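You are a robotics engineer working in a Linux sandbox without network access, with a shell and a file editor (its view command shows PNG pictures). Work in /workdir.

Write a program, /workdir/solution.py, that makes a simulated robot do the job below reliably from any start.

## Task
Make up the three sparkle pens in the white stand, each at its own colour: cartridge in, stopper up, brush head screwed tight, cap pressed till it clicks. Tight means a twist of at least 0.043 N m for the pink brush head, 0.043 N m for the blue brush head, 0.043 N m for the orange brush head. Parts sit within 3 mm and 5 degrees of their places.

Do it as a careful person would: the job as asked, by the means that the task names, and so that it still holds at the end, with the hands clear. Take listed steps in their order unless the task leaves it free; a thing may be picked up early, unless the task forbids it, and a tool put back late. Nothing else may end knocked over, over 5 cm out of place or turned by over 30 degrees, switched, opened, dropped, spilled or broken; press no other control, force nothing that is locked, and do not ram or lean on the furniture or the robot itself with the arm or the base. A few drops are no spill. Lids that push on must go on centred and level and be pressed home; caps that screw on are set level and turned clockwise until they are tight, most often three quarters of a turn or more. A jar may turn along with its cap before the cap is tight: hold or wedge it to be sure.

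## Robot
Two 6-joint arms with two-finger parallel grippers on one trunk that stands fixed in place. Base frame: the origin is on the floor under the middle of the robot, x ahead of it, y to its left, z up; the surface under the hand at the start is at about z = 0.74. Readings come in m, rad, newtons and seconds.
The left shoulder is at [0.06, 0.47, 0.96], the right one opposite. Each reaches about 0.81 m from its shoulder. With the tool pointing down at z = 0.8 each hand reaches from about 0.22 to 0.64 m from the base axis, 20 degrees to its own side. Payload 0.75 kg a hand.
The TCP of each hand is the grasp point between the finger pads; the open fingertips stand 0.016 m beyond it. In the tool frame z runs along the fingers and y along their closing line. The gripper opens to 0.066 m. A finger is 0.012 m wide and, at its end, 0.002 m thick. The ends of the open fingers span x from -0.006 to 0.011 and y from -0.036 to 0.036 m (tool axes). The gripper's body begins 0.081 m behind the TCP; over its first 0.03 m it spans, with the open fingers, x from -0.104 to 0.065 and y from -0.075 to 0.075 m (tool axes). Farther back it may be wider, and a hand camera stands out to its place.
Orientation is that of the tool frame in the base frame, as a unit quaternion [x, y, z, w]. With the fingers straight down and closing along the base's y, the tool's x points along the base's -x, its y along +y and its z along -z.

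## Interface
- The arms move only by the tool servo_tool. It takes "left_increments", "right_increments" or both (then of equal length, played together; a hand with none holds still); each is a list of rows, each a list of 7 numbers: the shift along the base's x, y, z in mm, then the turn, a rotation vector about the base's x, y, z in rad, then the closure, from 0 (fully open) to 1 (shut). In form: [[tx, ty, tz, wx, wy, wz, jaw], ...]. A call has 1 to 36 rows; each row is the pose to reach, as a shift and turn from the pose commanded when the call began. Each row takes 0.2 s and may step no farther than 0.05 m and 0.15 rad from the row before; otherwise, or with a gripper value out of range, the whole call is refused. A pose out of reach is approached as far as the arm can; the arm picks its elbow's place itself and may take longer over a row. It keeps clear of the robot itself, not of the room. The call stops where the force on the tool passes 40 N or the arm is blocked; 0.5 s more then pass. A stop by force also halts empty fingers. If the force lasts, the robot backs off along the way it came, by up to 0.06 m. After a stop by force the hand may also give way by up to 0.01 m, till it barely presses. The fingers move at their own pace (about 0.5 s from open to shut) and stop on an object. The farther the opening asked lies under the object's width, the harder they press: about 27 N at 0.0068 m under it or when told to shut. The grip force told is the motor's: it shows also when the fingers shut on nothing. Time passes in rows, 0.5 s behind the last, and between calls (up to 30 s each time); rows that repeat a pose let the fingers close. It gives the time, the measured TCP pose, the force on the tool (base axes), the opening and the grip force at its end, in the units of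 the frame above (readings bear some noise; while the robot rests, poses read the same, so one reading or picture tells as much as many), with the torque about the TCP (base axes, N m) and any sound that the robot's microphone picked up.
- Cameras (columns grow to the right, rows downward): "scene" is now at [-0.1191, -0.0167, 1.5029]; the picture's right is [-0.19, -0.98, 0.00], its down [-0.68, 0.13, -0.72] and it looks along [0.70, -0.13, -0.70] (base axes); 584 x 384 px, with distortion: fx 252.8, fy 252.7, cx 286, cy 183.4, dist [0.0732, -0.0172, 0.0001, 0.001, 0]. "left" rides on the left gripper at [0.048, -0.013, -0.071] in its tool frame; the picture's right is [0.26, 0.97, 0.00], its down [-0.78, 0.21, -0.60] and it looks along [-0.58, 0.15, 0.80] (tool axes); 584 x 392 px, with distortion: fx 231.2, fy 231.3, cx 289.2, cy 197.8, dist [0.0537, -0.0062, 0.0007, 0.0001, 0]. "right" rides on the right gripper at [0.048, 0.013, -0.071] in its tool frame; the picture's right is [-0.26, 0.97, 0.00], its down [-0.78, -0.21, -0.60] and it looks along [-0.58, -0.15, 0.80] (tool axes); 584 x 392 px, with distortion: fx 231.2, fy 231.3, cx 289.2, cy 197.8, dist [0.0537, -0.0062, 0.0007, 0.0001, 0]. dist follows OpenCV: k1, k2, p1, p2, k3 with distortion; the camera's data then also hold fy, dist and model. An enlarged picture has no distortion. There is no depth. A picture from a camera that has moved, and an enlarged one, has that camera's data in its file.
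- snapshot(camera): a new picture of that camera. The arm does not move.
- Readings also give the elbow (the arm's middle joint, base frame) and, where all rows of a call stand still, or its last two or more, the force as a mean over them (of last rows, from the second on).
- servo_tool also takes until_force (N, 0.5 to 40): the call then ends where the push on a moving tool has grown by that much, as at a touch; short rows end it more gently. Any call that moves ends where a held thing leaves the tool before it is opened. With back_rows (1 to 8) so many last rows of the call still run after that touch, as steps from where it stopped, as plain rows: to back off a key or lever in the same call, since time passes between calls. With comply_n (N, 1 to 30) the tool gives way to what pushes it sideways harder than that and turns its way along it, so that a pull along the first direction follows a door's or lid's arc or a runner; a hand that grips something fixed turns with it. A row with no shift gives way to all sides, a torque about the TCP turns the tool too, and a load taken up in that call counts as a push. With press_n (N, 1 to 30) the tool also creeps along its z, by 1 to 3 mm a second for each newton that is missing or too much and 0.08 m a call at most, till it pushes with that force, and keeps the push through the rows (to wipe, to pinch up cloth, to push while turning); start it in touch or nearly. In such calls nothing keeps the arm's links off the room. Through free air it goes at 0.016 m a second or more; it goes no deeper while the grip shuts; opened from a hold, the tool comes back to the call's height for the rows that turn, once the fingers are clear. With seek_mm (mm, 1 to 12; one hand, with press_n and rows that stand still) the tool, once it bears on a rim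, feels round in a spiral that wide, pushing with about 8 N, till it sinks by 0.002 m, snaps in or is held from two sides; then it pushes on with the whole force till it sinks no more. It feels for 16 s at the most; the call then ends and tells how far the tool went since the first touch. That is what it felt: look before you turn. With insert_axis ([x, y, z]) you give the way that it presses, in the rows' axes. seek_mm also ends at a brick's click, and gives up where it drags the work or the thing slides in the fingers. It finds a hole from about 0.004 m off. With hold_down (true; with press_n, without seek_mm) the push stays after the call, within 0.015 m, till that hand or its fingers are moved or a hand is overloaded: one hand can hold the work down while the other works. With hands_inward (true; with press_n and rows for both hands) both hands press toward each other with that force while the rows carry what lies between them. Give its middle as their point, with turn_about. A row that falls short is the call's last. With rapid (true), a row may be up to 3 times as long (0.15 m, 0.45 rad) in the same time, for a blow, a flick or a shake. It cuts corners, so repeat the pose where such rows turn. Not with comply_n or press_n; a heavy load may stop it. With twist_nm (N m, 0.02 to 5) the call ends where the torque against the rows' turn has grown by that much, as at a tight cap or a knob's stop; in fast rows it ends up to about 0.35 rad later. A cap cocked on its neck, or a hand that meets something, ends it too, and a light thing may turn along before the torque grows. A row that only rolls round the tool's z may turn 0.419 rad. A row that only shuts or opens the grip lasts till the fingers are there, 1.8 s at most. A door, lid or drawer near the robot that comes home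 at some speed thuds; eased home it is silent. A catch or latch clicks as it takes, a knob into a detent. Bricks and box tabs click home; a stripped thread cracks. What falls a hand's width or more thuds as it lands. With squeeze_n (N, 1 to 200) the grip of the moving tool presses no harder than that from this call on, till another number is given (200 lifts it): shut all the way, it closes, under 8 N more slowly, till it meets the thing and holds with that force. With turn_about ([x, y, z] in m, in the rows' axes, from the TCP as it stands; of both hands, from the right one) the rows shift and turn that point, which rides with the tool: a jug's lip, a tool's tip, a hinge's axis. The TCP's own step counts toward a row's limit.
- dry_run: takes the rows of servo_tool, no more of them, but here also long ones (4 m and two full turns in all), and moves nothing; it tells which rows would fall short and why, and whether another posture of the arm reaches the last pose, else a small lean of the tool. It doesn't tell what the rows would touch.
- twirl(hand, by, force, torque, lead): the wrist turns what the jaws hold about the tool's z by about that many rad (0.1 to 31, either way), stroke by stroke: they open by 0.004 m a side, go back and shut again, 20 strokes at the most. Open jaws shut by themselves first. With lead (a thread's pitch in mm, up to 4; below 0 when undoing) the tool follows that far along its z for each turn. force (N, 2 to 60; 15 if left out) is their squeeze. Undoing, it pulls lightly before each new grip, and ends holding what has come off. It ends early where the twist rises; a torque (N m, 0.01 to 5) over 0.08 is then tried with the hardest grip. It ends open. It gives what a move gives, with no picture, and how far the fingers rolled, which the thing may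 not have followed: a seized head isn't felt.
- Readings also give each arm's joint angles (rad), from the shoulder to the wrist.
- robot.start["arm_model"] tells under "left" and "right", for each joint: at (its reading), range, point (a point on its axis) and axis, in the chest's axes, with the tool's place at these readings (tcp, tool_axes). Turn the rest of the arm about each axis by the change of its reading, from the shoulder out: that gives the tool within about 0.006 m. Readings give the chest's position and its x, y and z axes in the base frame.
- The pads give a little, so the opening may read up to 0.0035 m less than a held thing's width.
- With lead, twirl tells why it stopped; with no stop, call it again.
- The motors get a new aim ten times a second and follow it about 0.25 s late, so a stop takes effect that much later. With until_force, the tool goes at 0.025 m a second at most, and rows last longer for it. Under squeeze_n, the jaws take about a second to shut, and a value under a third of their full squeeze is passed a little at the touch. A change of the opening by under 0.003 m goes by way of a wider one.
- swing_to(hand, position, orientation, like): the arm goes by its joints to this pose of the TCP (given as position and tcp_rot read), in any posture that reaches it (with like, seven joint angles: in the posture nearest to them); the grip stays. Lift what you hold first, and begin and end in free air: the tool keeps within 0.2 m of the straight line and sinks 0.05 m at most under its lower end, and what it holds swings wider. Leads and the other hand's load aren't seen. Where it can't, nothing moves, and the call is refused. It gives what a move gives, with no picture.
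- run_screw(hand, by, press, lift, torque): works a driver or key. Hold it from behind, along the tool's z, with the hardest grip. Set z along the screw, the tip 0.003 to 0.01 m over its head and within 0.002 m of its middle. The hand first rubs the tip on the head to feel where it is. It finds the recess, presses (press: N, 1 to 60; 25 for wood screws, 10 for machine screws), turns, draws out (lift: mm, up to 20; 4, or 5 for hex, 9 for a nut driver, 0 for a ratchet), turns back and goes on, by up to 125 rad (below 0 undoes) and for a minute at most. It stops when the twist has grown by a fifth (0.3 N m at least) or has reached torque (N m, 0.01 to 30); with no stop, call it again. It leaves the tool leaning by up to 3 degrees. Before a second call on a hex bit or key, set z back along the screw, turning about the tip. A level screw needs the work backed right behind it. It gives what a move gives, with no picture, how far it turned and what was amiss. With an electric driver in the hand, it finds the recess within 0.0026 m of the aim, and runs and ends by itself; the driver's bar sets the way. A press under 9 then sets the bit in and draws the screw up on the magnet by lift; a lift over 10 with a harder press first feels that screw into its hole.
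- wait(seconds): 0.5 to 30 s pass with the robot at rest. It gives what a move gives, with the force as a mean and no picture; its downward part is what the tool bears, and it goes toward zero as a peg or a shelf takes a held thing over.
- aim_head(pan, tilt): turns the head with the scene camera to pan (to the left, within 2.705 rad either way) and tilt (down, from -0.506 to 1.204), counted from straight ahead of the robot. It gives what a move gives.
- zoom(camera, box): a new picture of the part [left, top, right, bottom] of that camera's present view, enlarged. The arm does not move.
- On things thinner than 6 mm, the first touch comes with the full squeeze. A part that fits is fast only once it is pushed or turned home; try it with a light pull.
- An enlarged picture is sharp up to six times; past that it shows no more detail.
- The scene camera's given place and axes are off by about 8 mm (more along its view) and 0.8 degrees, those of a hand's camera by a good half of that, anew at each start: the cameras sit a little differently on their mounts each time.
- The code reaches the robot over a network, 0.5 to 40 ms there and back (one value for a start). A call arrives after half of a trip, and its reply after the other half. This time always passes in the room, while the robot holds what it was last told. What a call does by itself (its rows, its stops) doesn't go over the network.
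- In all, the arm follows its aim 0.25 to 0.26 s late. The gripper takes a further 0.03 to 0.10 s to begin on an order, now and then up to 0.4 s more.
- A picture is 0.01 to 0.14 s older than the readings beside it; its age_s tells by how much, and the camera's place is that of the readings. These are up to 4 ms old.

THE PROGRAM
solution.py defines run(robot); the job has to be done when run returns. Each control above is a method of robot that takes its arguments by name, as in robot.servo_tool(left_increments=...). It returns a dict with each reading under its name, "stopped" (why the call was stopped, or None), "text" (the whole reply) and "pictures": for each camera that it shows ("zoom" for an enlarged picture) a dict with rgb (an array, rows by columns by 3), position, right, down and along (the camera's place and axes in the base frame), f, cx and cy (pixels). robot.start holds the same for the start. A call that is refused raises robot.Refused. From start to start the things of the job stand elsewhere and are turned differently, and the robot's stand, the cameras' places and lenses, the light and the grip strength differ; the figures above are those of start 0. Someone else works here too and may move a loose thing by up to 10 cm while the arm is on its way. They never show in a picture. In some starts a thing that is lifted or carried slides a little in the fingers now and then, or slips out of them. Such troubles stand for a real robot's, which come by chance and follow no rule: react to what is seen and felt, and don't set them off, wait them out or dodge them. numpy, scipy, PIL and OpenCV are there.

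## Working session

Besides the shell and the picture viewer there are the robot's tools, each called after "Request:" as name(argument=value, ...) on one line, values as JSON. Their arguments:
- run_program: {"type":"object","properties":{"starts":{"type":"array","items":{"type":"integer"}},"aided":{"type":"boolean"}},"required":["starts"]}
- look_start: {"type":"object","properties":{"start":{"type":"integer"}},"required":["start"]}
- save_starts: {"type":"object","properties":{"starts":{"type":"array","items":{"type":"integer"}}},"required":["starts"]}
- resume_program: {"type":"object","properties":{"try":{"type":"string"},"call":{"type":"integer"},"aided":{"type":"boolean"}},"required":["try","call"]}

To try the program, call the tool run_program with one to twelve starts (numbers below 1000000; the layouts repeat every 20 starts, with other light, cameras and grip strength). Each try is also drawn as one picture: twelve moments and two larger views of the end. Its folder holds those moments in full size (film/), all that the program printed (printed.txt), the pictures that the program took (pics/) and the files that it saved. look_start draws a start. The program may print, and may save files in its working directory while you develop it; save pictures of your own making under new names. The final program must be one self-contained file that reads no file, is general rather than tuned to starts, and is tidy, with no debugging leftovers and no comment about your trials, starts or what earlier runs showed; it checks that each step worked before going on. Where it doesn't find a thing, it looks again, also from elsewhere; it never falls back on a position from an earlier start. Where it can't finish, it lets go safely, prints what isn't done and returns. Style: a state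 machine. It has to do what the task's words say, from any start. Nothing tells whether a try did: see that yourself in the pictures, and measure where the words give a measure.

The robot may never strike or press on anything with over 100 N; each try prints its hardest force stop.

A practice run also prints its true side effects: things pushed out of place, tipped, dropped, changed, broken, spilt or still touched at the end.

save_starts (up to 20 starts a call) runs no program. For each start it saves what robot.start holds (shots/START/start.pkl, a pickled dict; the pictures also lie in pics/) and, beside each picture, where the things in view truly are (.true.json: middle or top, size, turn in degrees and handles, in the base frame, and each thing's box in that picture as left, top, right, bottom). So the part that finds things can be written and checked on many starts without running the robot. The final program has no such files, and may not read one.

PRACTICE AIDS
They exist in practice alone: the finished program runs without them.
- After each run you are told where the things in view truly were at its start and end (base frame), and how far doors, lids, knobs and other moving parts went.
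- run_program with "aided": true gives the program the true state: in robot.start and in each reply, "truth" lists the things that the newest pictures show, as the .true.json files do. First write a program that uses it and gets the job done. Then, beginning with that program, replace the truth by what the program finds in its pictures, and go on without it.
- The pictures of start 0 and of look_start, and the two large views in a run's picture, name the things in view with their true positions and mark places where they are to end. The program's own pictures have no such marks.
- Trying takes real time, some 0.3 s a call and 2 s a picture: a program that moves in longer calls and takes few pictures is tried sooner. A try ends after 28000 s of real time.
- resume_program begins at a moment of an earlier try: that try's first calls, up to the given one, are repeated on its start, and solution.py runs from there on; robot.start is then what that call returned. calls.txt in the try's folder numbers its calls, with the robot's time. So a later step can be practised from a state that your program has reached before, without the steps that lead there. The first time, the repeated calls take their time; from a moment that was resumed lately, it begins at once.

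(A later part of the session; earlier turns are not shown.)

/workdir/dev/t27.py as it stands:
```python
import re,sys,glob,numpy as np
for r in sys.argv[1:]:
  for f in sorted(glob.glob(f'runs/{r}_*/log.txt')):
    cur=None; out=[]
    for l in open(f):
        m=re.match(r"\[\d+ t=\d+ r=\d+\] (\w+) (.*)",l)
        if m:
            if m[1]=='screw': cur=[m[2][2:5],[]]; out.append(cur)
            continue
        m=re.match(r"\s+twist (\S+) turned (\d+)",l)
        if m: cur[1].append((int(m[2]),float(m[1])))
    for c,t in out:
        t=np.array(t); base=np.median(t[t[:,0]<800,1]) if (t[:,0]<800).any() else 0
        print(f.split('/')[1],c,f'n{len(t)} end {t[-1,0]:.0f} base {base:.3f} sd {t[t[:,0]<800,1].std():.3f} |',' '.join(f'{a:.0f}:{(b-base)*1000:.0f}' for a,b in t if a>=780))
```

Request:
run_program(starts=[21,22,23,24,25,27], aided=true)

```text
start 21: the program ran to its end; ended at 2300 s after 1755 calls; force stops 0; side effects: none; picture: runs/035_start21/film.png
truly, at the start (base frame, m): pink pen barrel middle [0.47, 0.33, 0.797], turned -90.0 degrees; pink ink cartridge middle [0.34, 0.275, 0.793], turned -90.0 degrees; blue pen barrel middle [0.47, 0.275, 0.797], turned -76.0 degrees; blue ink cartridge middle [0.34, 0.385, 0.793], turned -90.0 degrees; orange pen barrel middle [0.47, 0.385, 0.797], turned -110.0 degrees; orange ink cartridge middle [0.34, 0.33, 0.793], turned -90.0 degrees; pink brush head middle [0.563, -0.177, 0.776], turned -168.0 degrees; pink brush cap middle [0.373, -0.111, 0.77], turned -152.0 degrees; blue brush head middle [0.517, -0.059, 0.776], turned -88.0 degrees; blue brush cap middle [0.365, -0.187, 0.77], turned -94.0 degrees; orange brush head middle [0.564, -0.119, 0.776], turned -32.0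 degrees; orange brush cap middle [0.314, -0.071, 0.77], turned -104.0 degrees; pen stand middle [0.44, 0.12, 0.767], turned -90.0 degrees; black project board middle [0.4, 0.12, 0.756], turned -90.0 degrees; sparkle pen leaflet middle [0.706, 0.202, 0.873], turned -82.0 degrees; address label middle [0.526, 0.56, 0.815], turned -90.0 degrees
truly, at the end (base frame, m): pink pen barrel middle [0.44, 0.169, 0.803], turned -150.0 degrees; blue pen barrel middle [0.44, 0.12, 0.803], turned -151.0 degrees; orange pen barrel middle [0.439, 0.07, 0.803], turned -150.0 degrees; pink brush head middle [0.44, 0.169, 0.864], turned -17.0 degrees; pink brush cap middle [0.44, 0.169, 0.878], turned -154.0 degrees; blue brush head middle [0.44, 0.12, 0.864], turned 153.0 degrees; blue brush cap middle [0.44, 0.12, 0.878], turned 133.0 degrees; orange brush head middle [0.439, 0.07, 0.864], turned 119.0 degrees; orange brush cap middle [0.439, 0.07, 0.878], turned -60.0 degrees; red mailer right inner wall middle [0.36, 0.622, 0.741], turned to 0.0 degrees (shut 90.0, open 0.0); address label middle [0.526, 0.56, 0.815], turned -90.0 degrees; red mailer right wall top middle [0.36, 0.654, 0.741], turned to 0.0 degrees (shut 90.0, open 0.0); red mailer right front ear middle [0.275, 0.695, 0.741], turned to -0.0 degrees (shut 90.0, open 0.0); red mailer right outer wall middle [0.36, 0.687, 0.741], turned to -0.0 degrees (shut 90.0, open 0.0); red mailer right back ear middle [0.445, 0.695, 0.741], turned to 0.0 degrees (shut 90.0, open 0.0); red mailer front wall middle [0.274, 0.81, 0.741], turned to 0.0 degrees (shut 90.0, open 0.0)
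truly, parts that move: red mailer right inner wall turns from 90 (shut) to 0 (open) degrees: 0 at the start, 0 to 0 on the way, 0 at the end; red mailer right wall top turns from 90 (shut) to 0 (open) degrees: 0 at the start, 0 to 0 on the way, 0 at the end; red mailer right front ear turns from 90 (shut) to 0 (open) degrees: -0 at the start, -0 to -0 on the way, -0 at the end; red mailer right outer wall turns from 90 (shut) to 0 (open) degrees: -0 at the start, -0 to -0 on the way, -0 at the end; red mailer right back ear turns from 90 (shut) to 0 (open) degrees: 0 at the start, 0 to 0 on the way, 0 at the end; red mailer front wall turns from 90 (shut) to 0 (open) degrees: 0 at the start, 0 to 0 on the way, 0 at the end
orange barrel: in place
blue barrel: in place
pink barrel: in place
orange cartridge: in place
blue cartridge: the part is not in the fingers
blue cartridge: in place
pink cartridge: in place
pink head: in place
blue head: in place
orange head: the part is not in the fingers
orange head: in place
pink cap: the part is not in the fingers
pink cap: in place
blue cap: in place
orange cap: in place
All three pens are made up.

start 22: the program ran to its end; ended at 2353 s after 1820 calls; force stops 0; side effects: none; picture: runs/035_start22/film.png
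truly, at the start (base frame, m): pink pen barrel middle [0.52, 0.23, 0.797], turned -90.0 degrees; pink ink cartridge middle [0.39, 0.175, 0.793], turned -90.0 degrees; blue pen barrel middle [0.52, 0.175, 0.797], turned -76.0 degrees; blue ink cartridge middle [0.39, 0.285, 0.793], turned -90.0 degrees; orange pen barrel middle [0.52, 0.285, 0.797], turned -110.0 degrees; orange ink cartridge middle [0.39, 0.23, 0.793], turned -90.0 degrees; pink brush head middle [0.49, -0.23, 0.776], turned -117.0 degrees; pink brush cap middle [0.293, -0.209, 0.77], turned 95.0 degrees; blue brush head middle [0.52, -0.135, 0.776], turned -90.0 degrees; blue brush cap middle [0.382, -0.336, 0.77], turned -38.0 degrees; orange brush head middle [0.529, -0.172, 0.776], turned -13.0 degrees; orange brush cap middle [0.438, -0.138, 0.77], turned -19.0 degrees; black project board middle [0.45, 0.02, 0.756], turned -90.0 degrees; pen stand middle [0.49, 0.02, 0.767], turned -90.0 degrees
truly, at the end (base frame, m): pink pen barrel middle [0.49, 0.07, 0.803], turned -150.0 degrees; blue pen barrel middle [0.49, 0.02, 0.803], turned -150.0 degrees; orange pen barrel middle [0.49, -0.03, 0.803], turned -90.0 degrees; pink brush head middle [0.49, 0.07, 0.864], turned -12.0 degrees; pink brush cap middle [0.49, 0.07, 0.878], turned -147.0 degrees; blue brush head middle [0.49, 0.02, 0.864], turned 151.0 degrees; blue brush cap middle [0.49, 0.02, 0.878], turned 113.0 degrees; orange brush head middle [0.49, -0.03, 0.864], turned 75.0 degrees; orange brush cap middle [0.49, -0.03, 0.878], turned -64.0 degrees; red mailer right front ear middle [0.325, 0.595, 0.741], turned to -0.0 degrees (shut 90.0, open 0.0); red mailer right wall top middle [0.41, 0.554, 0.741], turned to 0.0 degrees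 (shut 90.0, open 0.0); red mailer right outer wall middle [0.41, 0.587, 0.741], turned to -0.0 degrees (shut 90.0, open 0.0); red mailer right inner wall middle [0.41, 0.522, 0.741], turned to 0.0 degrees (shut 90.0, open 0.0); red mailer front wall middle [0.324, 0.71, 0.741], turned to 0.0 degrees (shut 90.0, open 0.0); red mailer middle [0.41, 0.71, 0.741], turned -90.0 degrees; red mailer right back ear middle [0.495, 0.595, 0.741], turned to 0.0 degrees (shut 90.0, open 0.0)
truly, parts that move: red mailer right front ear turns from 90 (shut) to 0 (open) degrees: -0 at the start, -0 to -0 on the way, -0 at the end; red mailer right wall top turns from 90 (shut) to 0 (open) degrees: 0 at the start, 0 to 0 on the way, 0 at the end; red mailer right inner wall turns from 90 (shut) to 0 (open) degrees: 0 at the start, 0 to 0 on the way, 0 at the end; red mailer right outer wall turns from 90 (shut) to 0 (open) degrees: -0 at the start, -0 to -0 on the way, -0 at the end; red mailer front wall turns from 90 (shut) to 0 (open) degrees: 0 at the start, 0 to 0 on the way, 0 at the end; red mailer right back ear turns from 90 (shut) to 0 (open) degrees: 0 at the start, 0 to 0 on the way, 0 at the end
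orange barrel: in place
blue barrel: in place
pink barrel: in place
orange cartridge: in place
blue cartridge: the part is not in the fingers
blue cartridge: in place
pink cartridge: in place
pink head: in place
blue head: in place
orange head: the part is not in the fingers
orange head: in place
pink cap: the part is not in the fingers
pink cap: in place
blue cap: in place
orange cap: in place
All three pens are made up.

start 23: the program ran to its end; ended at 1709 s after 1306 calls; force stops 0; side effects: none; picture: runs/035_start23/film.png
truly, at the start (base frame, m): pink pen barrel middle [0.52, 0.18, 0.797], turned -90.0 degrees; pink ink cartridge middle [0.39, 0.125, 0.793], turned -90.0 degrees; blue pen barrel middle [0.52, 0.125, 0.797], turned -76.0 degrees; blue ink cartridge middle [0.39, 0.235, 0.793], turned -90.0 degrees; orange pen barrel middle [0.52, 0.235, 0.797], turned -110.0 degrees; orange ink cartridge middle [0.39, 0.18, 0.793], turned -90.0 degrees; pink brush head middle [0.459, -0.365, 0.776], turned -60.0 degrees; pink brush cap middle [0.427, -0.18, 0.77], turned 36.0 degrees; blue brush head middle [0.497, -0.152, 0.776], turned -72.0 degrees; blue brush cap middle [0.364, -0.343, 0.77], turned -8.0 degrees; orange brush head middle [0.57, -0.261, 0.776], turned -5.0 degrees; orange brush cap middle [0.419, -0.132, 0.77], turned -26.0 degrees; black project board middle [0.45, -0.03, 0.756], turned -90.0 degrees; pen stand middle [0.49, -0.03, 0.767], turned -90.0 degrees
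truly, at the end (base frame, m): pink pen barrel middle [0.565, 0.121, 0.772], turned -88.0 degrees; pink ink cartridge middle [0.389, 0.126, 0.793], turned -90.0 degrees; blue pen barrel middle [0.49, -0.029, 0.803], turned -151.0 degrees; orange pen barrel middle [0.489, -0.079, 0.803], turned -90.0 degrees; pink brush head middle [0.459, -0.364, 0.776], turned -60.0 degrees; pink brush cap middle [0.427, -0.179, 0.77], turned 36.0 degrees; blue brush head middle [0.49, -0.029, 0.864], turned 50.0 degrees; blue brush cap middle [0.49, -0.029, 0.878], turned 169.0 degrees; orange brush head middle [0.489, -0.079, 0.864], turned 121.0 degrees; orange brush cap middle [0.489, -0.079, 0.878], turned 17.0 degrees; red mailer right front ear middle [0.325, 0.545, 0.741], turned to -0.0 degrees (shut 90.0, open 0.0); red mailer front wall middle [0.324, 0.66, 0.741], turned to 0.0 degrees (shut 90.0, open 0.0); red mailer right outer wall middle [0.41, 0.537, 0.741], turned to -0.0 degrees (shut 90.0, open 0.0); red mailer right wall top middle [0.41, 0.504, 0.741], turned to 0.0 degrees (shut 90.0, open 0.0); red mailer right inner wall middle [0.41, 0.472, 0.741], turned to 0.0 degrees (shut 90.0, open 0.0); red mailer middle [0.41, 0.66, 0.741], turned -90.0 degrees
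truly, parts that move: red mailer right front ear turns from 90 (shut) to 0 (open) degrees: -0 at the start, -0 to -0 on the way, -0 at the end; red mailer front wall turns from 90 (shut) to 0 (open) degrees: 0 at the start, 0 to 0 on the way, 0 at the end; red mailer right outer wall turns from 90 (shut) to 0 (open) degrees: -0 at the start, -0 to -0 on the way, -0 at the end; red mailer right wall top turns from 90 (shut) to 0 (open) degrees: 0 at the start, 0 to 0 on the way, 0 at the end; red mailer right inner wall turns from 90 (shut) to 0 (open) degrees: 0 at the start, 0 to 0 on the way, 0 at the end
orange barrel: in place
blue barrel: in place
pink barrel: the part is not in the fingers
pink barrel: it is not where it was seen
pink barrel: it is not where it was seen
pink barrel: it is not where it was seen
pink barrel: it is not where it was seen
pink barrel: it is not where it was seen
pink barrel: it is not where it was seen
pink barrel: it is not where it was seen
orange cartridge: in place
blue cartridge: the part is not in the fingers
blue cartridge: in place
blue head: in place
orange head: the part is not in the fingers
orange head: in place
blue cap: in place
orange cap: in place
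Not done: pink barrel, pink cartridge, pink head, pink cap

start 24: the program ran to its end; ended at 3108 s after 2366 calls; force stops 0; side effects: none; picture: runs/035_start24/film.png
truly, at the start (base frame, m): pink pen barrel middle [0.52, 0.13, 0.797], turned -90.0 degrees; pink ink cartridge middle [0.39, 0.075, 0.793], turned -90.0 degrees; blue pen barrel middle [0.52, 0.075, 0.797], turned -76.0 degrees; blue ink cartridge middle [0.39, 0.185, 0.793], turned -90.0 degrees; orange pen barrel middle [0.52, 0.185, 0.797], turned -110.0 degrees; orange ink cartridge middle [0.39, 0.13, 0.793], turned -90.0 degrees; pink brush head middle [0.545, -0.374, 0.776], turned 127.0 degrees; pink brush cap middle [0.43, -0.255, 0.77], turned 110.0 degrees; blue brush head middle [0.546, -0.169, 0.776], turned 111.0 degrees; blue brush cap middle [0.44, -0.355, 0.77], turned 104.0 degrees; orange brush head middle [0.556, -0.328, 0.776], turned -71.0 degrees; orange brush cap middle [0.402, -0.209, 0.77], turned 152.0 degrees; black project board middle [0.45, -0.08, 0.756], turned -90.0 degrees; pen stand middle [0.49, -0.08, 0.767], turned -90.0 degrees; address label middle [0.575, 0.36, 0.815], turned -90.0 degrees; sparkle pen leaflet middle [0.74, -0.021, 0.873], turned -91.0 degrees
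truly, at the end (base frame, m): pink pen barrel middle [0.49, -0.03, 0.803], turned -150.0 degrees; blue pen barrel middle [0.49, -0.08, 0.803], turned -150.0 degrees; orange pen barrel middle [0.49, -0.13, 0.803], turned -90.0 degrees; pink brush head middle [0.49, -0.03, 0.864], turned -95.0 degrees; blue brush head middle [0.49, -0.08, 0.864], turned -149.0 degrees; blue brush cap middle [0.49, -0.08, 0.878], turned -60.0 degrees; orange brush head middle [0.49, -0.13, 0.864], turned 123.0 degrees; orange brush cap middle [0.49, -0.13, 0.878], turned 77.0 degrees; red mailer right front ear middle [0.325, 0.495, 0.741], turned to -0.0 degrees (shut 90.0, open 0.0); red mailer front wall middle [0.324, 0.61, 0.741], turned to 0.0 degrees (shut 90.0, open 0.0); red mailer middle [0.41, 0.61, 0.741], turned -90.0 degrees; red mailer right outer wall middle [0.41, 0.487, 0.741], turned to -0.0 degrees (shut 90.0, open 0.0); red mailer right wall top middle [0.41, 0.454, 0.741], turned to 0.0 degrees (shut 90.0, open 0.0); red mailer right inner wall middle [0.41, 0.422, 0.741], turned to 0.0 degrees (shut 90.0, open 0.0); red mailer left front ear middle [0.325, 0.725, 0.741], turned to -0.0 degrees (shut 90.0, open 0.0); red mailer right back ear middle [0.494, 0.495, 0.741], turned to 0.0 degrees (shut 90.0, open 0.0)
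truly, parts that move: red mailer front wall turns from 90 (shut) to 0 (open) degrees: 0 at the start, 0 to 0 on the way, 0 at the end; red mailer right front ear turns from 90 (shut) to 0 (open) degrees: -0 at the start, -0 to -0 on the way, -0 at the end; red mailer right outer wall turns from 90 (shut) to 0 (open) degrees: -0 at the start, -0 to -0 on the way, -0 at the end; red mailer right inner wall turns from 90 (shut) to 0 (open) degrees: 0 at the start, 0 to 0 on the way, 0 at the end; red mailer right wall top turns from 90 (shut) to 0 (open) degrees: 0 at the start, 0 to 0 on the way, 0 at the end; red mailer left front ear turns from 90 (shut) to 0 (open) degrees: -0 at the start, -0 to -0 on the way, -0 at the end; red mailer right back ear turns from 90 (shut) to 0 (open) degrees: 0 at the start, 0 to 0 on the way, 0 at the end; red mailer right lid wing turns from 90 (shut) to 0 (open) degrees: 0 at the start, 0 to 0 on the way, 0 at the end
orange barrel: in place
blue barrel: in place
pink barrel: the part is not in the fingers
pink barrel: in place
orange cartridge: in place
blue cartridge: the part is not in the fingers
blue cartridge: in place
pink cartridge: in place
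pink head: in place
blue head: in place
orange head: the part is not in the fingers
orange head: in place
pink cap: the part is not in the fingers
pink cap: it is not to be found
pink cap: it is not to be found
pink cap: it is not to be found
pink cap: it is not to be found
pink cap: it is not to be found
pink cap: it is not to be found
pink cap: it is not to be found
blue cap: in place
orange cap: in place
Not done: pink cap

start 25: the program ran to its end; ended at 1956 s after 1478 calls; force stops 0; side effects: none; picture: runs/035_start25/film.png
truly, at the start (base frame, m): pink pen barrel middle [0.42, 0.13, 0.797], turned -90.0 degrees; pink ink cartridge middle [0.29, 0.075, 0.793], turned -90.0 degrees; blue pen barrel middle [0.42, 0.075, 0.797], turned -76.0 degrees; blue ink cartridge middle [0.29, 0.185, 0.793], turned -90.0 degrees; orange pen barrel middle [0.42, 0.185, 0.797], turned -110.0 degrees; orange ink cartridge middle [0.29, 0.13, 0.793], turned -90.0 degrees; pink brush head middle [0.477, -0.355, 0.776], turned 136.0 degrees; pink brush cap middle [0.27, -0.291, 0.77], turned 16.0 degrees; blue brush head middle [0.331, -0.275, 0.776], turned -102.0 degrees; blue brush cap middle [0.277, -0.383, 0.77], turned -153.0 degrees; orange brush head middle [0.377, -0.317, 0.776], turned -45.0 degrees; orange brush cap middle [0.315, -0.17, 0.77], turned 36.0 degrees; pen stand middle [0.39, -0.08, 0.767], turned -90.0 degrees; black project board middle [0.35, -0.08, 0.756], turned -90.0 degrees; address label middle [0.476, 0.36, 0.815], turned -90.0 degrees
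truly, at the end (base frame, m): pink pen barrel middle [0.39, -0.03, 0.803], turned -151.0 degrees; blue pen barrel middle [0.39, -0.08, 0.803], turned -150.0 degrees; blue ink cartridge middle [0.396, 0.088, 0.756], turned 179.0 degrees; orange pen barrel middle [0.39, -0.13, 0.803], turned -30.0 degrees; pink brush head middle [0.39, -0.03, 0.864], turned -149.0 degrees; pink brush cap middle [0.39, -0.03, 0.878], turned -33.0 degrees; blue brush head middle [0.331, -0.275, 0.776], turned -102.0 degrees; blue brush cap middle [0.277, -0.383, 0.77], turned -153.0 degrees; orange brush head middle [0.39, -0.13, 0.864], turned -30.0 degrees; orange brush cap middle [0.39, -0.13, 0.878], turned 111.0 degrees; red mailer middle [0.31, 0.61, 0.741], turned -90.0 degrees; red mailer right outer wall middle [0.31, 0.487, 0.741], turned to -0.0 degrees (shut 90.0, open 0.0); red mailer front wall middle [0.224, 0.61, 0.741], turned to 0.0 degrees (shut 90.0, open 0.0); red mailer right front ear middle [0.225, 0.495, 0.741], turned to -0.0 degrees (shut 90.0, open 0.0); red mailer right wall top middle [0.31, 0.454, 0.741], turned to 0.0 degrees (shut 90.0, open 0.0); red mailer back wall middle [0.396, 0.61, 0.741], turned to -0.0 degrees (shut 90.0, open 0.0)
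truly, parts that move: red mailer right outer wall turns from 90 (shut) to 0 (open) degrees: -0 at the start, -0 to -0 on the way, -0 at the end; red mailer front wall turns from 90 (shut) to 0 (open) degrees: 0 at the start, 0 to 0 on the way, 0 at the end; red mailer right front ear turns from 90 (shut) to 0 (open) degrees: -0 at the start, -0 to -0 on the way, -0 at the end; red mailer right inner wall turns from 90 (shut) to 0 (open) degrees: 0 at the start, 0 to 0 on the way, 0 at the end; red mailer right wall top turns from 90 (shut) to 0 (open) degrees: 0 at the start, 0 to 0 on the way, 0 at the end; red mailer right back ear turns from 90 (shut) to 0 (open) degrees: 0 at the start, 0 to 0 on the way, 0 at the end; red mailer back wall turns from 90 (shut) to 0 (open) degrees: -0 at the start, -0 to -0 on the way, -0 at the end
orange barrel: in place
blue barrel: in place
pink barrel: in place
orange cartridge: in place
blue cartridge: the part is not in the fingers
blue cartridge: neither hand can take it
blue cartridge: it is not where it was seen
blue cartridge: it is not where it was seen
blue cartridge: neither hand can take it
blue cartridge: it is not where it was seen
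blue cartridge: neither hand can take it
blue cartridge: neither hand can take it
pink cartridge: in place
pink head: in place
orange head: the part is not in the fingers
orange head: in place
pink cap: the part is not in the fingers
pink cap: in place
orange cap: in place
Not done: blue cartridge, blue head, blue cap

start 27: the program ran to its end; ended at 2587 s after 2066 calls; force stops 0; side effects: none; picture: runs/035_start27/film.png
truly, at the start (base frame, m): pink pen barrel middle [0.47, 0.18, 0.797], turned -90.0 degrees; pink ink cartridge middle [0.34, 0.125, 0.793], turned -90.0 degrees; blue pen barrel middle [0.47, 0.125, 0.797], turned -76.0 degrees; blue ink cartridge middle [0.34, 0.235, 0.793], turned -90.0 degrees; orange pen barrel middle [0.47, 0.235, 0.797], turned -110.0 degrees; orange ink cartridge middle [0.34, 0.18, 0.793], turned -90.0 degrees; pink brush head middle [0.47, -0.366, 0.776], turned 33.0 degrees; pink brush cap middle [0.418, -0.225, 0.77], turned 1.0 degrees; blue brush head middle [0.458, -0.194, 0.776], turned 21.0 degrees; blue brush cap middle [0.398, -0.341, 0.77], turned 172.0 degrees; orange brush head middle [0.468, -0.274, 0.776], turned 91.0 degrees; orange brush cap middle [0.416, -0.171, 0.77], turned 167.0 degrees; black project board middle [0.4, -0.03, 0.756], turned -90.0 degrees; pen stand middle [0.44, -0.03, 0.767], turned -90.0 degrees
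truly, at the end (base frame, m): pink pen barrel middle [0.44, 0.02, 0.803], turned -91.0 degrees; blue pen barrel middle [0.44, -0.03, 0.803], turned -151.0 degrees; orange pen barrel middle [0.44, -0.08, 0.803], turned -31.0 degrees; pink brush head middle [0.44, 0.02, 0.864], turned 168.0 degrees; pink brush cap middle [0.44, 0.02, 0.878], turned -58.0 degrees; blue brush head middle [0.44, -0.03, 0.864], turned -8.0 degrees; blue brush cap middle [0.44, -0.03, 0.878], turned -9.0 degrees; orange brush head middle [0.44, -0.08, 0.864], turned -178.0 degrees; orange brush cap middle [0.44, -0.08, 0.878], turned 77.0 degrees; red mailer right front ear middle [0.275, 0.545, 0.741], turned to -0.0 degrees (shut 90.0, open 0.0); red mailer right outer wall middle [0.36, 0.537, 0.741], turned to -0.0 degrees (shut 90.0, open 0.0); red mailer right wall top middle [0.36, 0.504, 0.741], turned to 0.0 degrees (shut 90.0, open 0.0); red mailer right inner wall middle [0.36, 0.472, 0.741], turned to 0.0 degrees (shut 90.0, open 0.0); red mailer front wall middle [0.274, 0.66, 0.741], turned to 0.0 degrees (shut 90.0, open 0.0); red mailer middle [0.36, 0.66, 0.741], turned -90.0 degrees; red mailer right back ear middle [0.444, 0.545, 0.741], turned to 0.0 degrees (shut 90.0, open 0.0)
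truly, parts that move: red mailer right front ear turns from 90 (shut) to 0 (open) degrees: -0 at the start, -0 to -0 on the way, -0 at the end; red mailer right outer wall turns from 90 (shut) to 0 (open) degrees: -0 at the start, -0 to -0 on the way, -0 at the end; red mailer right wall top turns from 90 (shut) to 0 (open) degrees: 0 at the start, 0 to 0 on the way, 0 at the end; red mailer front wall turns from 90 (shut) to 0 (open) degrees: 0 at the start, 0 to 0 on the way, 0 at the end; red mailer right inner wall turns from 90 (shut) to 0 (open) degrees: 0 at the start, 0 to 0 on the way, 0 at the end; red mailer right back ear turns from 90 (shut) to 0 (open) degrees: 0 at the start, 0 to 0 on the way, 0 at the end
orange barrel: in place
blue barrel: in place
pink barrel: in place
orange cartridge: in place
blue cartridge: the part is not in the fingers
blue cartridge: the fingers did not close on it
blue cartridge: it is not where it was seen
blue cartridge: it is not where it was seen
blue cartridge: it is not where it was seen
blue cartridge: in place
pink cartridge: in place
pink head: in place
blue head: in place
orange head: the part is not in the fingers
orange head: in place
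pink cap: the part is not in the fingers
pink cap: in place
blue cap: in place
orange cap: in place
All three pens are made up.
```

```bash
cd /workdir; for s in 21 22 25 27; do echo == $s; grep -v "stock\|pano\|stops so far" runs/035_start$s/log.txt | grep -A9 -m1 "DROP" | cut -c1-200; done; python3 dev/t27.py 035
```

```text
== 21
   DROP at [479.2 258.2 794.1] ax[ 2.9 -0.4] h-21.9
   shut 16.2 24.0N
   watch 2 h45 t29 0.34
   settle True n1 miss[-0.3  0.4 -0.1] rot[0.1 0.4 0.6]
   fit#18 measure_place [454.  108.8 782.1] ax[0. 0.] h-1.0 d[-0.2  0.   0. ] share 0.41 len 44
   fit#19 measure_hold [455.7 160.8 797.8] ax[-1.9  1.7] h-57.0 d[ 0.6  2.2 -9.2] share 0.70 len 162
   watch 2 h45 t29 0.34
   settle True n2 miss[-0.8 -1.2 -0.8] rot[-0.3 -0.2 -0.1]
   fit#20 measure_place [454.2 108.9 782.1] ax[0. 0.] h-1.0 d[ 0.2  0.1 -0. ] share 0.59 len 64
   fit#21 measure_hold [455.8 159.4 795.7] ax[ 0.1 -0.2] h-60.4 d[  0.2  -0.5 -12.1] share 0.78 len 195
== 22
   DROP at [519.3 220.1 788.7] ax[ 0.5 -0.8] h49.8
   shut 16.0 24.6N
   watch 2 h45 t30 0.34
   settle True n1 miss[-0.6 -0.3  0.1] rot[ 0.  -0.3 -0.1]
   fit#36 measure_place [489.7  21.4 782.2] ax[0. 0.] h0.1 d[-0.1  0.   0. ] share 0.49 len 53
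   fit#37 measure_hold [489.3  71.8 802.2] ax[0.7 0.7] h6.8 d[-0.9 -0.1 -4.6] share 0.62 len 158
   watch 2 h45 t30 0.34
   settle True n1 miss[ 0.3  0.3 -1. ] rot[-0.   0.5  0.4]
   fit#38 measure_place [489.7  21.3 782.3] ax[0. 0.] h0.0 d[-0.  -0.1  0. ] share 0.60 len 66
   fit#39 measure_hold [489.3  71.4 796.8] ax[-0.3 -0.1] h-2.3 d[ -0.2   0.2 -11.2] share 0.75 len 200
== 25
   DROP at [424.3 105.3 787.5] ax[ 2.8 -1.5] h-10.7
   shut 16.3 24.0N
   watch 2 h45 t30 0.34
   settle True n1 miss[-0.3 -1.   2.2] rot[-0.4 -0.4  0.3]
   fit#18 measure_place [400.8 -76.  782.2] ax[0. 0.] h-0.0 d[-0.4  0.5 -0. ] share 0.49 len 53
   fit#19 measure_hold [402.6 -25.7 790.1] ax[-1.6  1.9] h-57.9 d[  1.4  -0.3 -14.5] share 0.78 len 209
   watch 2 h45 t29 0.34
   settle True n1 miss[ 0.3  0.2 -0.6] rot[0.3 0.3 0.4]
   fit#20 measure_place [400.8 -76.  782.3] ax[0. 0.] h-0.1 d[0. 0. 0.] share 0.80 len 87
   fit#21 measure_hold [400.5 -25.5 806.6] ax[-0.3  0. ] h-61.4 d[-0.1  0.4 -0.4] share 0.75 len 198
== 27
   DROP at [467.4 112.6 796.9] ax[ 0.5 -0.8] h3.7
   shut 16.3 27.1N
   watch 2 h45 t30 0.34
   settle True n2 miss[0.6 0.1 0.1] rot[-0.3  0.1 -0.3]
   fit#24 measure_place [441.3 -26.1 782.2] ax[0. 0.] h-0.1 d[-0.   0.2 -0. ] share 0.42 len 46
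   fit#25 measure_hold [442.1  23.3 795.6] ax[-0.9  0.4] h3.7 d[  1.2  -0.3 -11.2] share 0.67 len 170
   watch 2 h45 t30 0.34
   settle True n3 miss[-1.  -1.  -2.4] rot[ 0.3  0.2 -0.2]
   fit#26 measure_place [441.5 -26.2 782.2] ax[0. 0.] h-0.1 d[ 0.2 -0.2  0. ] share 0.71 len 77
   fit#27 measure_hold [442.6  24.7 797.9] ax[-0.   0.2] h-2.1 d[ -0.2   0.2 -12.6] share 0.71 len 192
035_start21 pin n12 end 1020 base 0.000 sd nan | 800:6 820:50 840:48 860:69 880:11 900:51 920:68 940:156 960:147 980:181 1000:124 1020:149
035_start21 blu n12 end 1020 base 0.000 sd nan | 800:44 820:49 840:75 860:80 880:63 900:150 920:186 940:219 960:130 980:87 1000:177 1020:210
035_start21 ora n12 end 1020 base 0.000 sd nan | 800:-3 820:29 840:51 860:7 880:37 900:24 920:96 940:102 960:83 980:97 1000:69 1020:120
035_start22 pin n12 end 1020 base 0.000 sd nan | 800:27 820:29 840:68 860:20 880:39 900:44 920:75 940:129 960:154 980:190 1000:68 1020:99
035_start22 blu n12 end 1020 base 0.000 sd nan | 800:51 820:56 840:19 860:66 880:-6 900:78 920:76 940:113 960:147 980:125 1000:60 1020:127
035_start22 ora n12 end 1020 base 0.000 sd nan | 800:14 820:8 840:9 860:-5 880:2 900:24 920:96 940:117 960:86 980:196 1000:84 1020:144
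035_start23 blu n12 end 1020 base 0.000 sd nan | 800:8 820:-2 840:79 860:31 880:-15 900:61 920:35 940:78 960:73 980:54 1000:134 1020:70
035_start23 ora n12 end 1020 base 0.000 sd nan | 800:45 820:42 840:47 860:18 880:121 900:63 920:81 940:42 960:170 980:139 1000:139 1020:89
035_start24 pin n12 end 1020 base 0.000 sd nan | 800:47 820:37 840:27 860:37 880:42 900:45 920:75 940:163 960:88 980:106 1000:119 1020:141
035_start24 blu n12 end 1020 base 0.000 sd nan | 800:32 820:15 840:45 860:26 880:31 900:64 920:105 940:85 960:137 980:159 1000:205 1020:94
035_start24 ora n12 end 1020 base 0.000 sd nan | 800:8 820:-7 840:16 860:17 880:-1 900:33 920:157 940:74 960:151 980:166 1000:120 1020:51
035_start25 pin n12 end 1020 base 0.000 sd nan | 800:-7 820:31 840:23 860:22 880:-10 900:52 920:101 940:60 960:185 980:151 1000:156 1020:92
035_start25 ora n12 end 1020 base 0.000 sd nan | 800:19 820:47 840:32 860:70 880:62 900:29 920:45 940:140 960:139 980:139 1000:78 1020:164
035_start27 pin n12 end 1020 base 0.000 sd nan | 800:71 820:38 840:14 860:54 880:95 900:61 920:53 940:142 960:135 980:116 1000:128 1020:185
035_start27 blu n12 end 1020 base 0.000 sd nan | 800:10 820:19 840:20 860:27 880:-7 900:29 920:85 940:64 960:184 980:115 1000:143 1020:61
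035_start27 ora n12 end 1020 base 0.000 sd nan | 800:-10 820:37 840:-8 860:22 880:22 900:3 920:35 940:111 960:124 980:132 1000:87 1020:112
numpy/_core/_methods.py:222: RuntimeWarning: Degrees of freedom <= 0 for slice
  ret = _var(a, axis=axis, dtype=dtype, out=out, ddof=ddof,
numpy/_core/_methods.py:180: RuntimeWarning: invalid value encountered in divide
  arrmean = um.true_divide(arrmean, div, out=arrmean,
numpy/_core/_methods.py:214: RuntimeWarning: invalid value encountered in scalar divide
  ret = ret.dtype.type(ret / rcount)
```

```bash
cd /workdir; grep -v "pano\|stops so far" runs/035_start23/log.txt | grep -A48 -m1 "DROP" | cut -c1-230
```

```text
   DROP at [509.4 127.1 790.7] ax[ 2.1 -1.3] h34.6
   EXC Trouble('the part is not in the fingers')
[293 t=345 r=310] recover ('pink', 'barrel')
[295 t=348 r=312] survey ('pink', 'barrel')
   stock True [483.7 -27.9 782.1] ax[0. 0.] h-0.1 pbar(601,113L164) pcap(421,-178) phea(453,-364) pcar(385,127) bcap(358,-341) bhea(491,-150) bcar(386,238) ocap(413,-130) ohea(565,-260) ocar(384,182) 1526
   truth {'centre': [0.563, 0.121, 0.772], 'yaw': -87.0, 'tilt': 109, 'foot_top_z': [0.746, 0.799]}
[305 t=353 r=323] examine ('pink', 'barrel')
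   fit#27 refine [596.  114.1 760.2] ax[-55.3  15.1] h164.7 d[-5.   1.1 -1.6] share 0.29 len 78
   fit#28 refine [596.9 114.  759.7] ax[-55.1  15.6] h164.2 d[-4.1  1.  -2.1] share 0.29 len 79
   fit#29 refine [594.8 114.6 761.2] ax[-54.8  16.7] h163.0 d[-6.1  1.5 -0.6] share 0.27 len 73
   fit#30 refine [522.6 107.9 761.1] ax[56.7  7.7] h7.7 d[-3.4  0.5 -0.7] share 0.23 len 80
   fit#31 refine [524.1 109.8 761.2] ax[56.9  6.4] h6.4 d[-1.9  2.5 -0.6] share 0.21 len 72
   fit#32 refine [522.6 108.2 761.2] ax[56.8  7.2] h7.2 d[-3.4  0.8 -0.6] share 0.25 len 84
   fit#33 refine [607.1 110.1 762.8] ax[-55.1  15.6] h164.2 d[ 1.5 -1.1  1. ] share 0.26 len 72
   fit#34 refine [606.  110.1 763.6] ax[-55.1  15.6] h164.2 d[ 0.5 -1.1  1.8] share 0.26 len 73
   fit#35 refine [607.  111.2 763. ] ax[-55.2  15.3] h164.5 d[ 1.4 -0.   1.2] share 0.27 len 76
   EXC Trouble('it is not where it was seen')
[314 t=372 r=334] recover ('pink', 'barrel')
[316 t=377 r=336] survey ('pink', 'barrel')
   stock True [483.7 -27.9 782.1] ax[0. 0.] h-0.1 pbar(601,113L164) pcap(421,-178) phea(453,-364) pcar(385,127) bcap(358,-341) bhea(491,-150) bcar(386,238) ocap(413,-130) ohea(565,-260) ocar(384,182) 1526
   truth {'centre': [0.563, 0.121, 0.772], 'yaw': -87.0, 'tilt': 109, 'foot_top_z': [0.746, 0.799]}
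[326 t=382 r=350] search ('pink', 'barrel')
[331 t=396 r=358] examine ('pink', 'barrel')
   fit#36 refine [594.7 116.1 761.6] ax[-57.1  -1.7] h-178.3 d[-2.7 -0.1 -0.2] share 0.33 len 102
   fit#37 refine [595.6 116.1 760.3] ax[-57.2  -2.9] h-177.1 d[-1.8 -0.1 -1.5] share 0.30 len 94
   fit#38 refine [594.3 114.6 761.5] ax[-54.8  16.6] h163.1 d[-3.1 -1.6 -0.3] share 0.32 len 91
   fit#39 refine [521.7 112.9 764. ] ax[57.2  3. ] h3.0 d[-5.1  2.3  2.2] share 0.27 len 94
   fit#40 refine [521.9 113.7 763.6] ax[57.2  2.8] h2.8 d[-4.9  3.1  1.8] share 0.23 len 79
   fit#41 refine [522.8 113.6 763.8] ax[57.1  4.2] h4.2 d[-4.   2.9  2. ] share 0.28 len 99
   fit#42 refine [607.3 109.2 762. ] ax[-54.7  17.2] h162.5 d[ 2.5 -1.9  0.2] share 0.26 len 76
   fit#43 refine [606.5 109.6 762.2] ax[-54.6  17.2] h162.5 d[ 1.7 -1.5  0.4] share 0.25 len 72
   fit#44 refine [608.  109.4 764.2] ax[-54.6  17.3] h162.4 d[ 3.3 -1.7  2.4] share 0.25 len 74
   EXC Trouble('it is not where it was seen')
[340 t=407 r=367] recover ('pink', 'barrel')
[342 t=412 r=369] survey ('pink', 'barrel')
   stock True [483.7 -27.9 782.1] ax[0. 0.] h-0.1 pbar(601,113L164) pcap(421,-178) phea(454,-364) pcar(385,127) bcap(358,-341) bhea(491,-150) bcar(386,238) ocap(413,-130) ohea(565,-260) ocar(384,182) 1526
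   truth {'centre': [0.563, 0.121, 0.772], 'yaw': -87.0, 'tilt': 109, 'foot_top_z': [0.746, 0.799]}
[352 t=417 r=385] examine ('pink', 'barrel')
   fit#45 refine [594.6 113.  761.7] ax[-53.8  19.6] h159.9 d[-6.3 -0.  -0.1] share 0.18 len 47
   fit#46 refine [594.7 113.  761.4] ax[-54.1  18.9] h160.7 d[-6.2 -0.1 -0.4] share 0.17 len 43
   fit#47 refine [594.6 112.2 761.2] ax[-53.7  20. ] h159.6 d[-6.4 -0.8 -0.6] share 0.17 len 44
   fit#48 refine [593.5 117.5 764.5] ax[-57.2  -3.8] h-176.2 d[-2.5 -0.9  2.7] share 0.28 len 101
   fit#49 refine [595.3 117.3 761.2] ax[-56.4  -9.9] h-170.1 d[-0.7 -1.1 -0.6] share 0.33 len 118
   fit#50 refine [596.1 115.1 762. ] ax[-56.8  -7.4] h-172.6 d[ 0.1 -3.3  0.2] share 0.31 len 110
   fit#51 refine [521.9 108.5 765. ] ax[56.7  7.9] h7.9 d[-5.6 -2.4  3.2] share 0.28 len 106
   fit#52 refine [522.1 107.3 763.8] ax[56.6  9. ] h9.0 d[-5.3 -3.7  2. ] share 0.17 len 63
   fit#53 refine [521.6 108.2 764.9] ax[56.7  8. ] h8.1 d[-5.9 -2.8  3.1] share 0.30 len 113
   EXC Trouble('it is not where it was seen')
[361 t=438 r=402] recover ('pink', 'barrel')
```

```bash
cd /workdir; ls runs/035_start23/film runs/035_start23/pics | head -30; for s in 24 25 27; do echo == $s; grep -v "pano\|stops so far" runs/035_start$s/log.txt | grep  "DROP\|truth\|EXC\|plan " | uniq | cut -c1-200 | grep -A7 DROP; done; cat dev/off2.py
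```

```text
runs/035_start23/film:
00_0s.png
01_52s.png
02_137s.png
03_208s.png
04_382s.png
05_522s.png
06_672s.png
07_798s.png
08_1075s.png
09_1283s.png
10_1636s.png
11_1709s.png

runs/035_start23/pics:
000_left.json
000_left.png
000_right.json
000_right.png
000_scene.json
000_scene.png
007_scene.json
007_scene.png
008_zoom.json
008_zoom.png
009_zoom.json
009_zoom.png
010_zoom.json
010_zoom.png
011_zoom.json
== 24
   DROP at [496.6  83.9 786.7] ax[ 5.8 -1.8] h-14.2
   EXC Trouble('the part is not in the fingers')
   truth {'centre': [0.448, 0.052, 0.76], 'yaw': 91.0, 'tilt': 90, 'foot_top_z': [0.748, 0.773]}
   plan 25.1 left h-179 t-5 -> h151 t-5 aside=True open30 goal [390.  -31.8 762.1] ax[-50.3  27.5] h151.3
   truth {'centre': [0.448, 0.052, 0.76], 'yaw': 91.0, 'tilt': 90, 'foot_top_z': [0.748, 0.773]}
   truth {'centre': [0.356, -0.019, 0.76], 'yaw': 60.0, 'tilt': 90, 'foot_top_z': [0.748, 0.773]}
   plan 24.4 left h151 t-20 -> h-99 t70 aside=False open34 goal [483.9 -19.  760. ] ax[0. 0.] h-59.2
   truth {'centre': [0.356, -0.019, 0.76], 'yaw': 60.0, 'tilt': 90, 'foot_top_z': [0.748, 0.773]}
--
   DROP at [439.3 145.9 810.1] ax[-10.  -22.8] h35.6
   EXC Trouble('the part is not in the fingers')
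   truth {'centre': [0.42, 0.077, 0.756], 'yaw': -26.0, 'tilt': 90, 'foot_top_z': [0.751, 0.761]}
   plan 17.2 right h-115 t-35 -> h91 t56 aside=False open24 goal [484.7 -69.2 789. ] ax[0. 0.] h90.8
   truth {'centre': [0.42, 0.077, 0.756], 'yaw': -26.0, 'tilt': 90, 'foot_top_z': [0.751, 0.761]}
   truth {'centre': [0.49, -0.08, 0.813], 'yaw': -164.0, 'tilt': 0, 'foot_top_z': [0.772, 0.854]}
   truth {'centre': [0.39, 0.075, 0.793], 'yaw': -90.0, 'tilt': 0, 'foot_top_z': [0.752, 0.834]}
   plan 29.7 right h60 t30 -> h46 t30 aside=False open24 goal [483.9 -19.5 789. ] ax[0. 0.] h-14.2
--
   DROP at [ 542.8 -227.1  839.6] ax[1.2 0.3] h13.1
   EXC Trouble('the part is not in the fingers')
   truth {'centre': [0.545, -0.238, 0.776], 'yaw': -58.0, 'tilt': 0, 'foot_top_z': [0.752, 0.8]}
   plan 32.8 right h30 t20 -> h31 t20 aside=False open34 goal [ 485.7 -118.   844. ] ax[0. 0.] h0.8
   truth {'centre': [0.545, -0.238, 0.776], 'yaw': -58.0, 'tilt': 0, 'foot_top_z': [0.752, 0.8]}
   truth {'centre': [0.49, -0.13, 0.869], 'yaw': -57.0, 'tilt': 0, 'foot_top_z': [0.845, 0.893]}
   truth {'centre': [0.49, -0.13, 0.864], 'yaw': 119.0, 'tilt': 0, 'foot_top_z': [0.84, 0.888]}
   truth {'centre': [0.43, -0.255, 0.77], 'yaw': 110.0, 'tilt': 0, 'foot_top_z': [0.752, 0.788]}
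--
   DROP at [ 469.6 -115.7  916.8] ax[ 17.6 -15. ] h90.3
   EXC Trouble('the part is not in the fingers')
   truth {'centre': [0.161, 0.014, 0.054], 'yaw': 172.0, 'tilt': 90, 'foot_top_z': [0.044, 0.064]}
   EXC Trouble('it is not to be found')
   truth {'centre': [0.44, -0.355, 0.77], 'yaw': 104.0, 'tilt': 0, 'foot_top_z': [0.752, 0.788]}
   plan 28.1 right h-150 t25 -> h46 t25 aside=False open32 goal [485.2 -69.8 863. ] ax[0. 0.] h-164.2
   truth {'centre': [0.44, -0.355, 0.77], 'yaw': 104.0, 'tilt': 0, 'foot_top_z': [0.752, 0.788]}
   truth {'centre': [0.49, -0.08, 0.878], 'yaw': -60.0, 'tilt': 0, 'foot_top_z': [0.86, 0.896]}
== 25
   DROP at [424.3 105.3 787.5] ax[ 2.8 -1.5] h-10.7
   truth {'centre': [0.39, -0.03, 0.803], 'yaw': -149.0, 'tilt': 0, 'foot_top_z': [0.758, 0.848]}
   truth {'centre': [0.29, 0.13, 0.793], 'yaw': -90.0, 'tilt': 0, 'foot_top_z': [0.752, 0.834]}
   plan 28.9 right h75 t25 -> h30 t25 aside=False open24 goal [ 401.2 -126.5  789. ] ax[0. 0.] h-45.1
   truth {'centre': [0.29, 0.13, 0.793], 'yaw': -90.0, 'tilt': 0, 'foot_top_z': [0.752, 0.834]}
   truth {'centre': [0.389, -0.13, 0.813], 'yaw': -133.0, 'tilt': 0, 'foot_top_z': [0.772, 0.854]}
   truth {'centre': [0.29, 0.185, 0.793], 'yaw': -90.0, 'tilt': 0, 'foot_top_z': [0.752, 0.834]}
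   plan 28.0 left h105 t30 -> h-60 t30 aside=False open24 goal [401.  -75.9 789. ] ax[0. 0.] h-165.1
--
   DROP at [332.6  12.2 853.7] ax[25.5  3.8] h-102.2
   EXC Trouble('the part is not in the fingers')
   truth {'centre': [0.389, 0.02, 0.756], 'yaw': 100.0, 'tilt': 90, 'foot_top_z': [0.751, 0.761]}
   EXC Trouble('neither hand can take it')
   truth {'centre': [0.389, 0.02, 0.756], 'yaw': 100.0, 'tilt': 90, 'foot_top_z': [0.751, 0.761]}
   plan 28.1 left h-170 t5 -> h-110 t5 aside=True open18 goal [348.9 129.2 755.9] ax[19.6 53.8] h70.0
   truth {'centre': [0.389, 0.02, 0.756], 'yaw': 100.0, 'tilt': 90, 'foot_top_z': [0.751, 0.761]}
   truth {'centre': [0.351, 0.161, 0.756], 'yaw': -20.0, 'tilt': 90, 'foot_top_z': [0.751, 0.761]}
--
   DROP at [ 406.4 -190.3  863. ] ax[6.8 1.3] h58.1
   EXC Trouble('the part is not in the fingers')
   truth {'centre': [0.366, -0.208, 0.761], 'yaw': -64.0, 'tilt': 90, 'foot_top_z': [0.75, 0.773]}
   plan 21.1 right h-154 t-10 -> h-15 t79 aside=False open34 goal [ 401.1 -125.9  844. ] ax[0. 0.] h-15.1
   truth {'centre': [0.366, -0.208, 0.761], 'yaw': -64.0, 'tilt': 90, 'foot_top_z': [0.75, 0.773]}
   truth {'centre': [0.389, -0.129, 0.869], 'yaw': 150.0, 'tilt': 0, 'foot_top_z': [0.845, 0.893]}
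   truth {'centre': [0.39, -0.13, 0.864], 'yaw': -30.0, 'tilt': 0, 'foot_top_z': [0.84, 0.888]}
   truth {'centre': [0.27, -0.291, 0.77], 'yaw': 16.0, 'tilt': 0, 'foot_top_z': [0.752, 0.788]}
--
   DROP at [ 287.3 -284.2  827.3] ax[-0.4  1.1] h-1.6
   EXC Trouble('the part is not in the fingers')
   truth {'centre': [0.276, -0.287, 0.77], 'yaw': 14.0, 'tilt': 0, 'foot_top_z': [0.752, 0.788]}
   plan 31.1 right h105 t30 -> h60 t30 aside=False open32 goal [401.5 -26.1 863. ] ax[0. 0.] h-45.1
   truth {'centre': [0.276, -0.287, 0.77], 'yaw': 14.0, 'tilt': 0, 'foot_top_z': [0.752, 0.788]}
   truth {'centre': [0.39, -0.03, 0.878], 'yaw': -33.0, 'tilt': 0, 'foot_top_z': [0.86, 0.896]}
   truth {'centre': [0.315, -0.17, 0.77], 'yaw': 36.0, 'tilt': 0, 'foot_top_z': [0.752, 0.788]}
   plan 28.1 right h-30 t25 -> h45 t25 aside=False open32 goal [ 401.5 -126.9  863. ] ax[0. 0.] h74.9
== 27
   DROP at [467.4 112.6 796.9] ax[ 0.5 -0.8] h3.7
   truth {'centre': [0.44, 0.021, 0.803], 'yaw': -89.0, 'tilt': 0, 'foot_top_z': [0.758, 0.848]}
   truth {'centre': [0.34, 0.18, 0.793], 'yaw': -90.0, 'tilt': 0, 'foot_top_z': [0.752, 0.834]}
   plan 26.8 left h150 t40 -> h-45 t40 aside=False open24 goal [441.3 -76.2 789. ] ax[0. 0.] h164.9
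   truth {'centre': [0.34, 0.18, 0.793], 'yaw': -90.0, 'tilt': 0, 'foot_top_z': [0.752, 0.834]}
   truth {'centre': [0.44, -0.08, 0.813], 'yaw': 73.0, 'tilt': 0, 'foot_top_z': [0.772, 0.854]}
   truth {'centre': [0.34, 0.235, 0.793], 'yaw': -90.0, 'tilt': 0, 'foot_top_z': [0.752, 0.834]}
   plan 28.1 left h165 t30 -> h-60 t30 aside=False open24 goal [441.6 -25.7 789. ] ax[0. 0.] h134.9
--
   DROP at [440.5 137.3 829.5] ax[-13.6 -20.6] h68.8
   EXC Trouble('the part is not in the fingers')
   truth {'centre': [0.405, 0.081, 0.756], 'yaw': -32.0, 'tilt': 90, 'foot_top_z': [0.751, 0.761]}
   plan 23.6 left h-122 t15 -> h-62 t15 aside=True open18 goal [294.7  34.6 756. ] ax[ 27.  -50.5] h-61.9
   truth {'centre': [0.405, 0.081, 0.756], 'yaw': -32.0, 'tilt': 90, 'foot_top_z': [0.751, 0.761]}
   EXC Trouble('the fingers did not close on it')
   truth {'centre': [0.412, 0.076, 0.756], 'yaw': 149.0, 'tilt': 90, 'foot_top_z': [0.752, 0.76]}
   plan 27.3 left h-121 t10 -> h-61 t10 aside=True open18 goal [294.1  34.3 755.8] ax[ 28. -50.] h-60.8
--
   DROP at [ 456.9 -143.3  857.3] ax[17.2 -5.8] h91.9
   EXC Trouble('the part is not in the fingers')
   truth {'centre': [0.421, -0.135, 0.761], 'yaw': -107.0, 'tilt': 90, 'foot_top_z': [0.749, 0.773]}
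   plan 27.3 right h162 t25 -> h102 t25 aside=True open28 goal [ 343.9 -126.9  761.2] ax[-12.4  55.9] h102.5
   truth {'centre': [0.421, -0.135, 0.761], 'yaw': -107.0, 'tilt': 90, 'foot_top_z': [0.749, 0.773]}
   truth {'centre': [0.338, -0.106, 0.761], 'yaw': -167.0, 'tilt': 90, 'foot_top_z': [0.75, 0.772]}
   plan 27.1 right h102 t-35 -> h-15 t55 aside=False open34 goal [441.4 -76.  844. ] ax[0. 0.] h-15.1
   truth {'centre': [0.338, -0.106, 0.761], 'yaw': -167.0, 'tilt': 90, 'foot_top_z': [0.75, 0.772]}
--
   DROP at [ 422.2 -221.   822.3] ax[1.1 0.1] h-0.2
   EXC Trouble('the part is not in the fingers')
   truth {'centre': [0.42, -0.223, 0.77], 'yaw': 1.0, 'tilt': 0, 'foot_top_z': [0.752, 0.788]}
   plan 31.6 right h120 t25 -> h60 t25 aside=False open32 goal [442.2  23.4 863. ] ax[0. 0.] h-60.1
   truth {'centre': [0.42, -0.223, 0.77], 'yaw': 1.0, 'tilt': 0, 'foot_top_z': [0.752, 0.788]}
   truth {'centre': [0.44, 0.02, 0.878], 'yaw': -58.0, 'tilt': 0, 'foot_top_z': [0.86, 0.896]}
   truth {'centre': [0.398, -0.341, 0.77], 'yaw': 172.0, 'tilt': 0, 'foot_top_z': [0.752, 0.788]}
   plan 28.2 right h-135 t25 -> h45 t25 aside=False open32 goal [441.9 -26.9 863. ] ax[0. 0.] h179.9
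exec(open('/workdir/dev/off.py').read())
exec(open('/workdir/src/e_job.py').read())
def pic(path):
    J=json.load(open(path[:-4]+'.json')); J['rgb']=np.array(Image.open(path).convert('RGB')); return J
class Replay:
    def __init__(s,run,first):
        s.files=sorted(glob.glob(f'/workdir/runs/{run}/pics/*.png')); s.k=[i for i,f in enumerate(s.files) if int(os.path.basename(f)[:-4].split('_')[0])>=first][0]
    def nxt(s):
        f=s.files[s.k]; s.k+=1; return pic(f)
    def snapshot(s,camera): return dict(pictures={camera:s.nxt()})
    def zoom(s,camera,box): return dict(pictures=dict(zoom=s.nxt()))
def job_at(run,call):
    name,st=pickle.loads(pickle.load(open(f'/workdir/runs/{run}/checks.pkl','rb'))[call])
    job=Job.__new__(Job); job.__dict__.update(st); arms=[]
    for d in st['arms']:
        a=Arm.__new__(Arm); a.__dict__.update(d); a.carried=None if d['carried'] is None else Carried(SHAPES[job.part[1]],d['carried']); arms.append(a)
    job.arms=arms
    if job.plan:
        p=job.plan
        if len(p)==6: p=(p[0],p[1],(p[2],p[3],0.03,0.009),p[4],p[5])
        job.plan=Plan(*p); job.plan=job.plan._replace(arm=arms[job.plan.arm=='right'],grip=Grip(*p[2]))
    return job
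def fits(run):
    S,F=pickle.load(open(f'/workdir/runs/{run}/fits.pkl','rb')); V=[]
    for d in S:
        v=View.__new__(View); v.__dict__.update(d); v.rgb=cv2.imdecode(d['rgb'],1); v.paints={}; V.append(v)
    return V,F
def sends(run):
    S,model,chest=pickle.load(open(f'/workdir/runs/{run}/sends.pkl','rb')); return S
```

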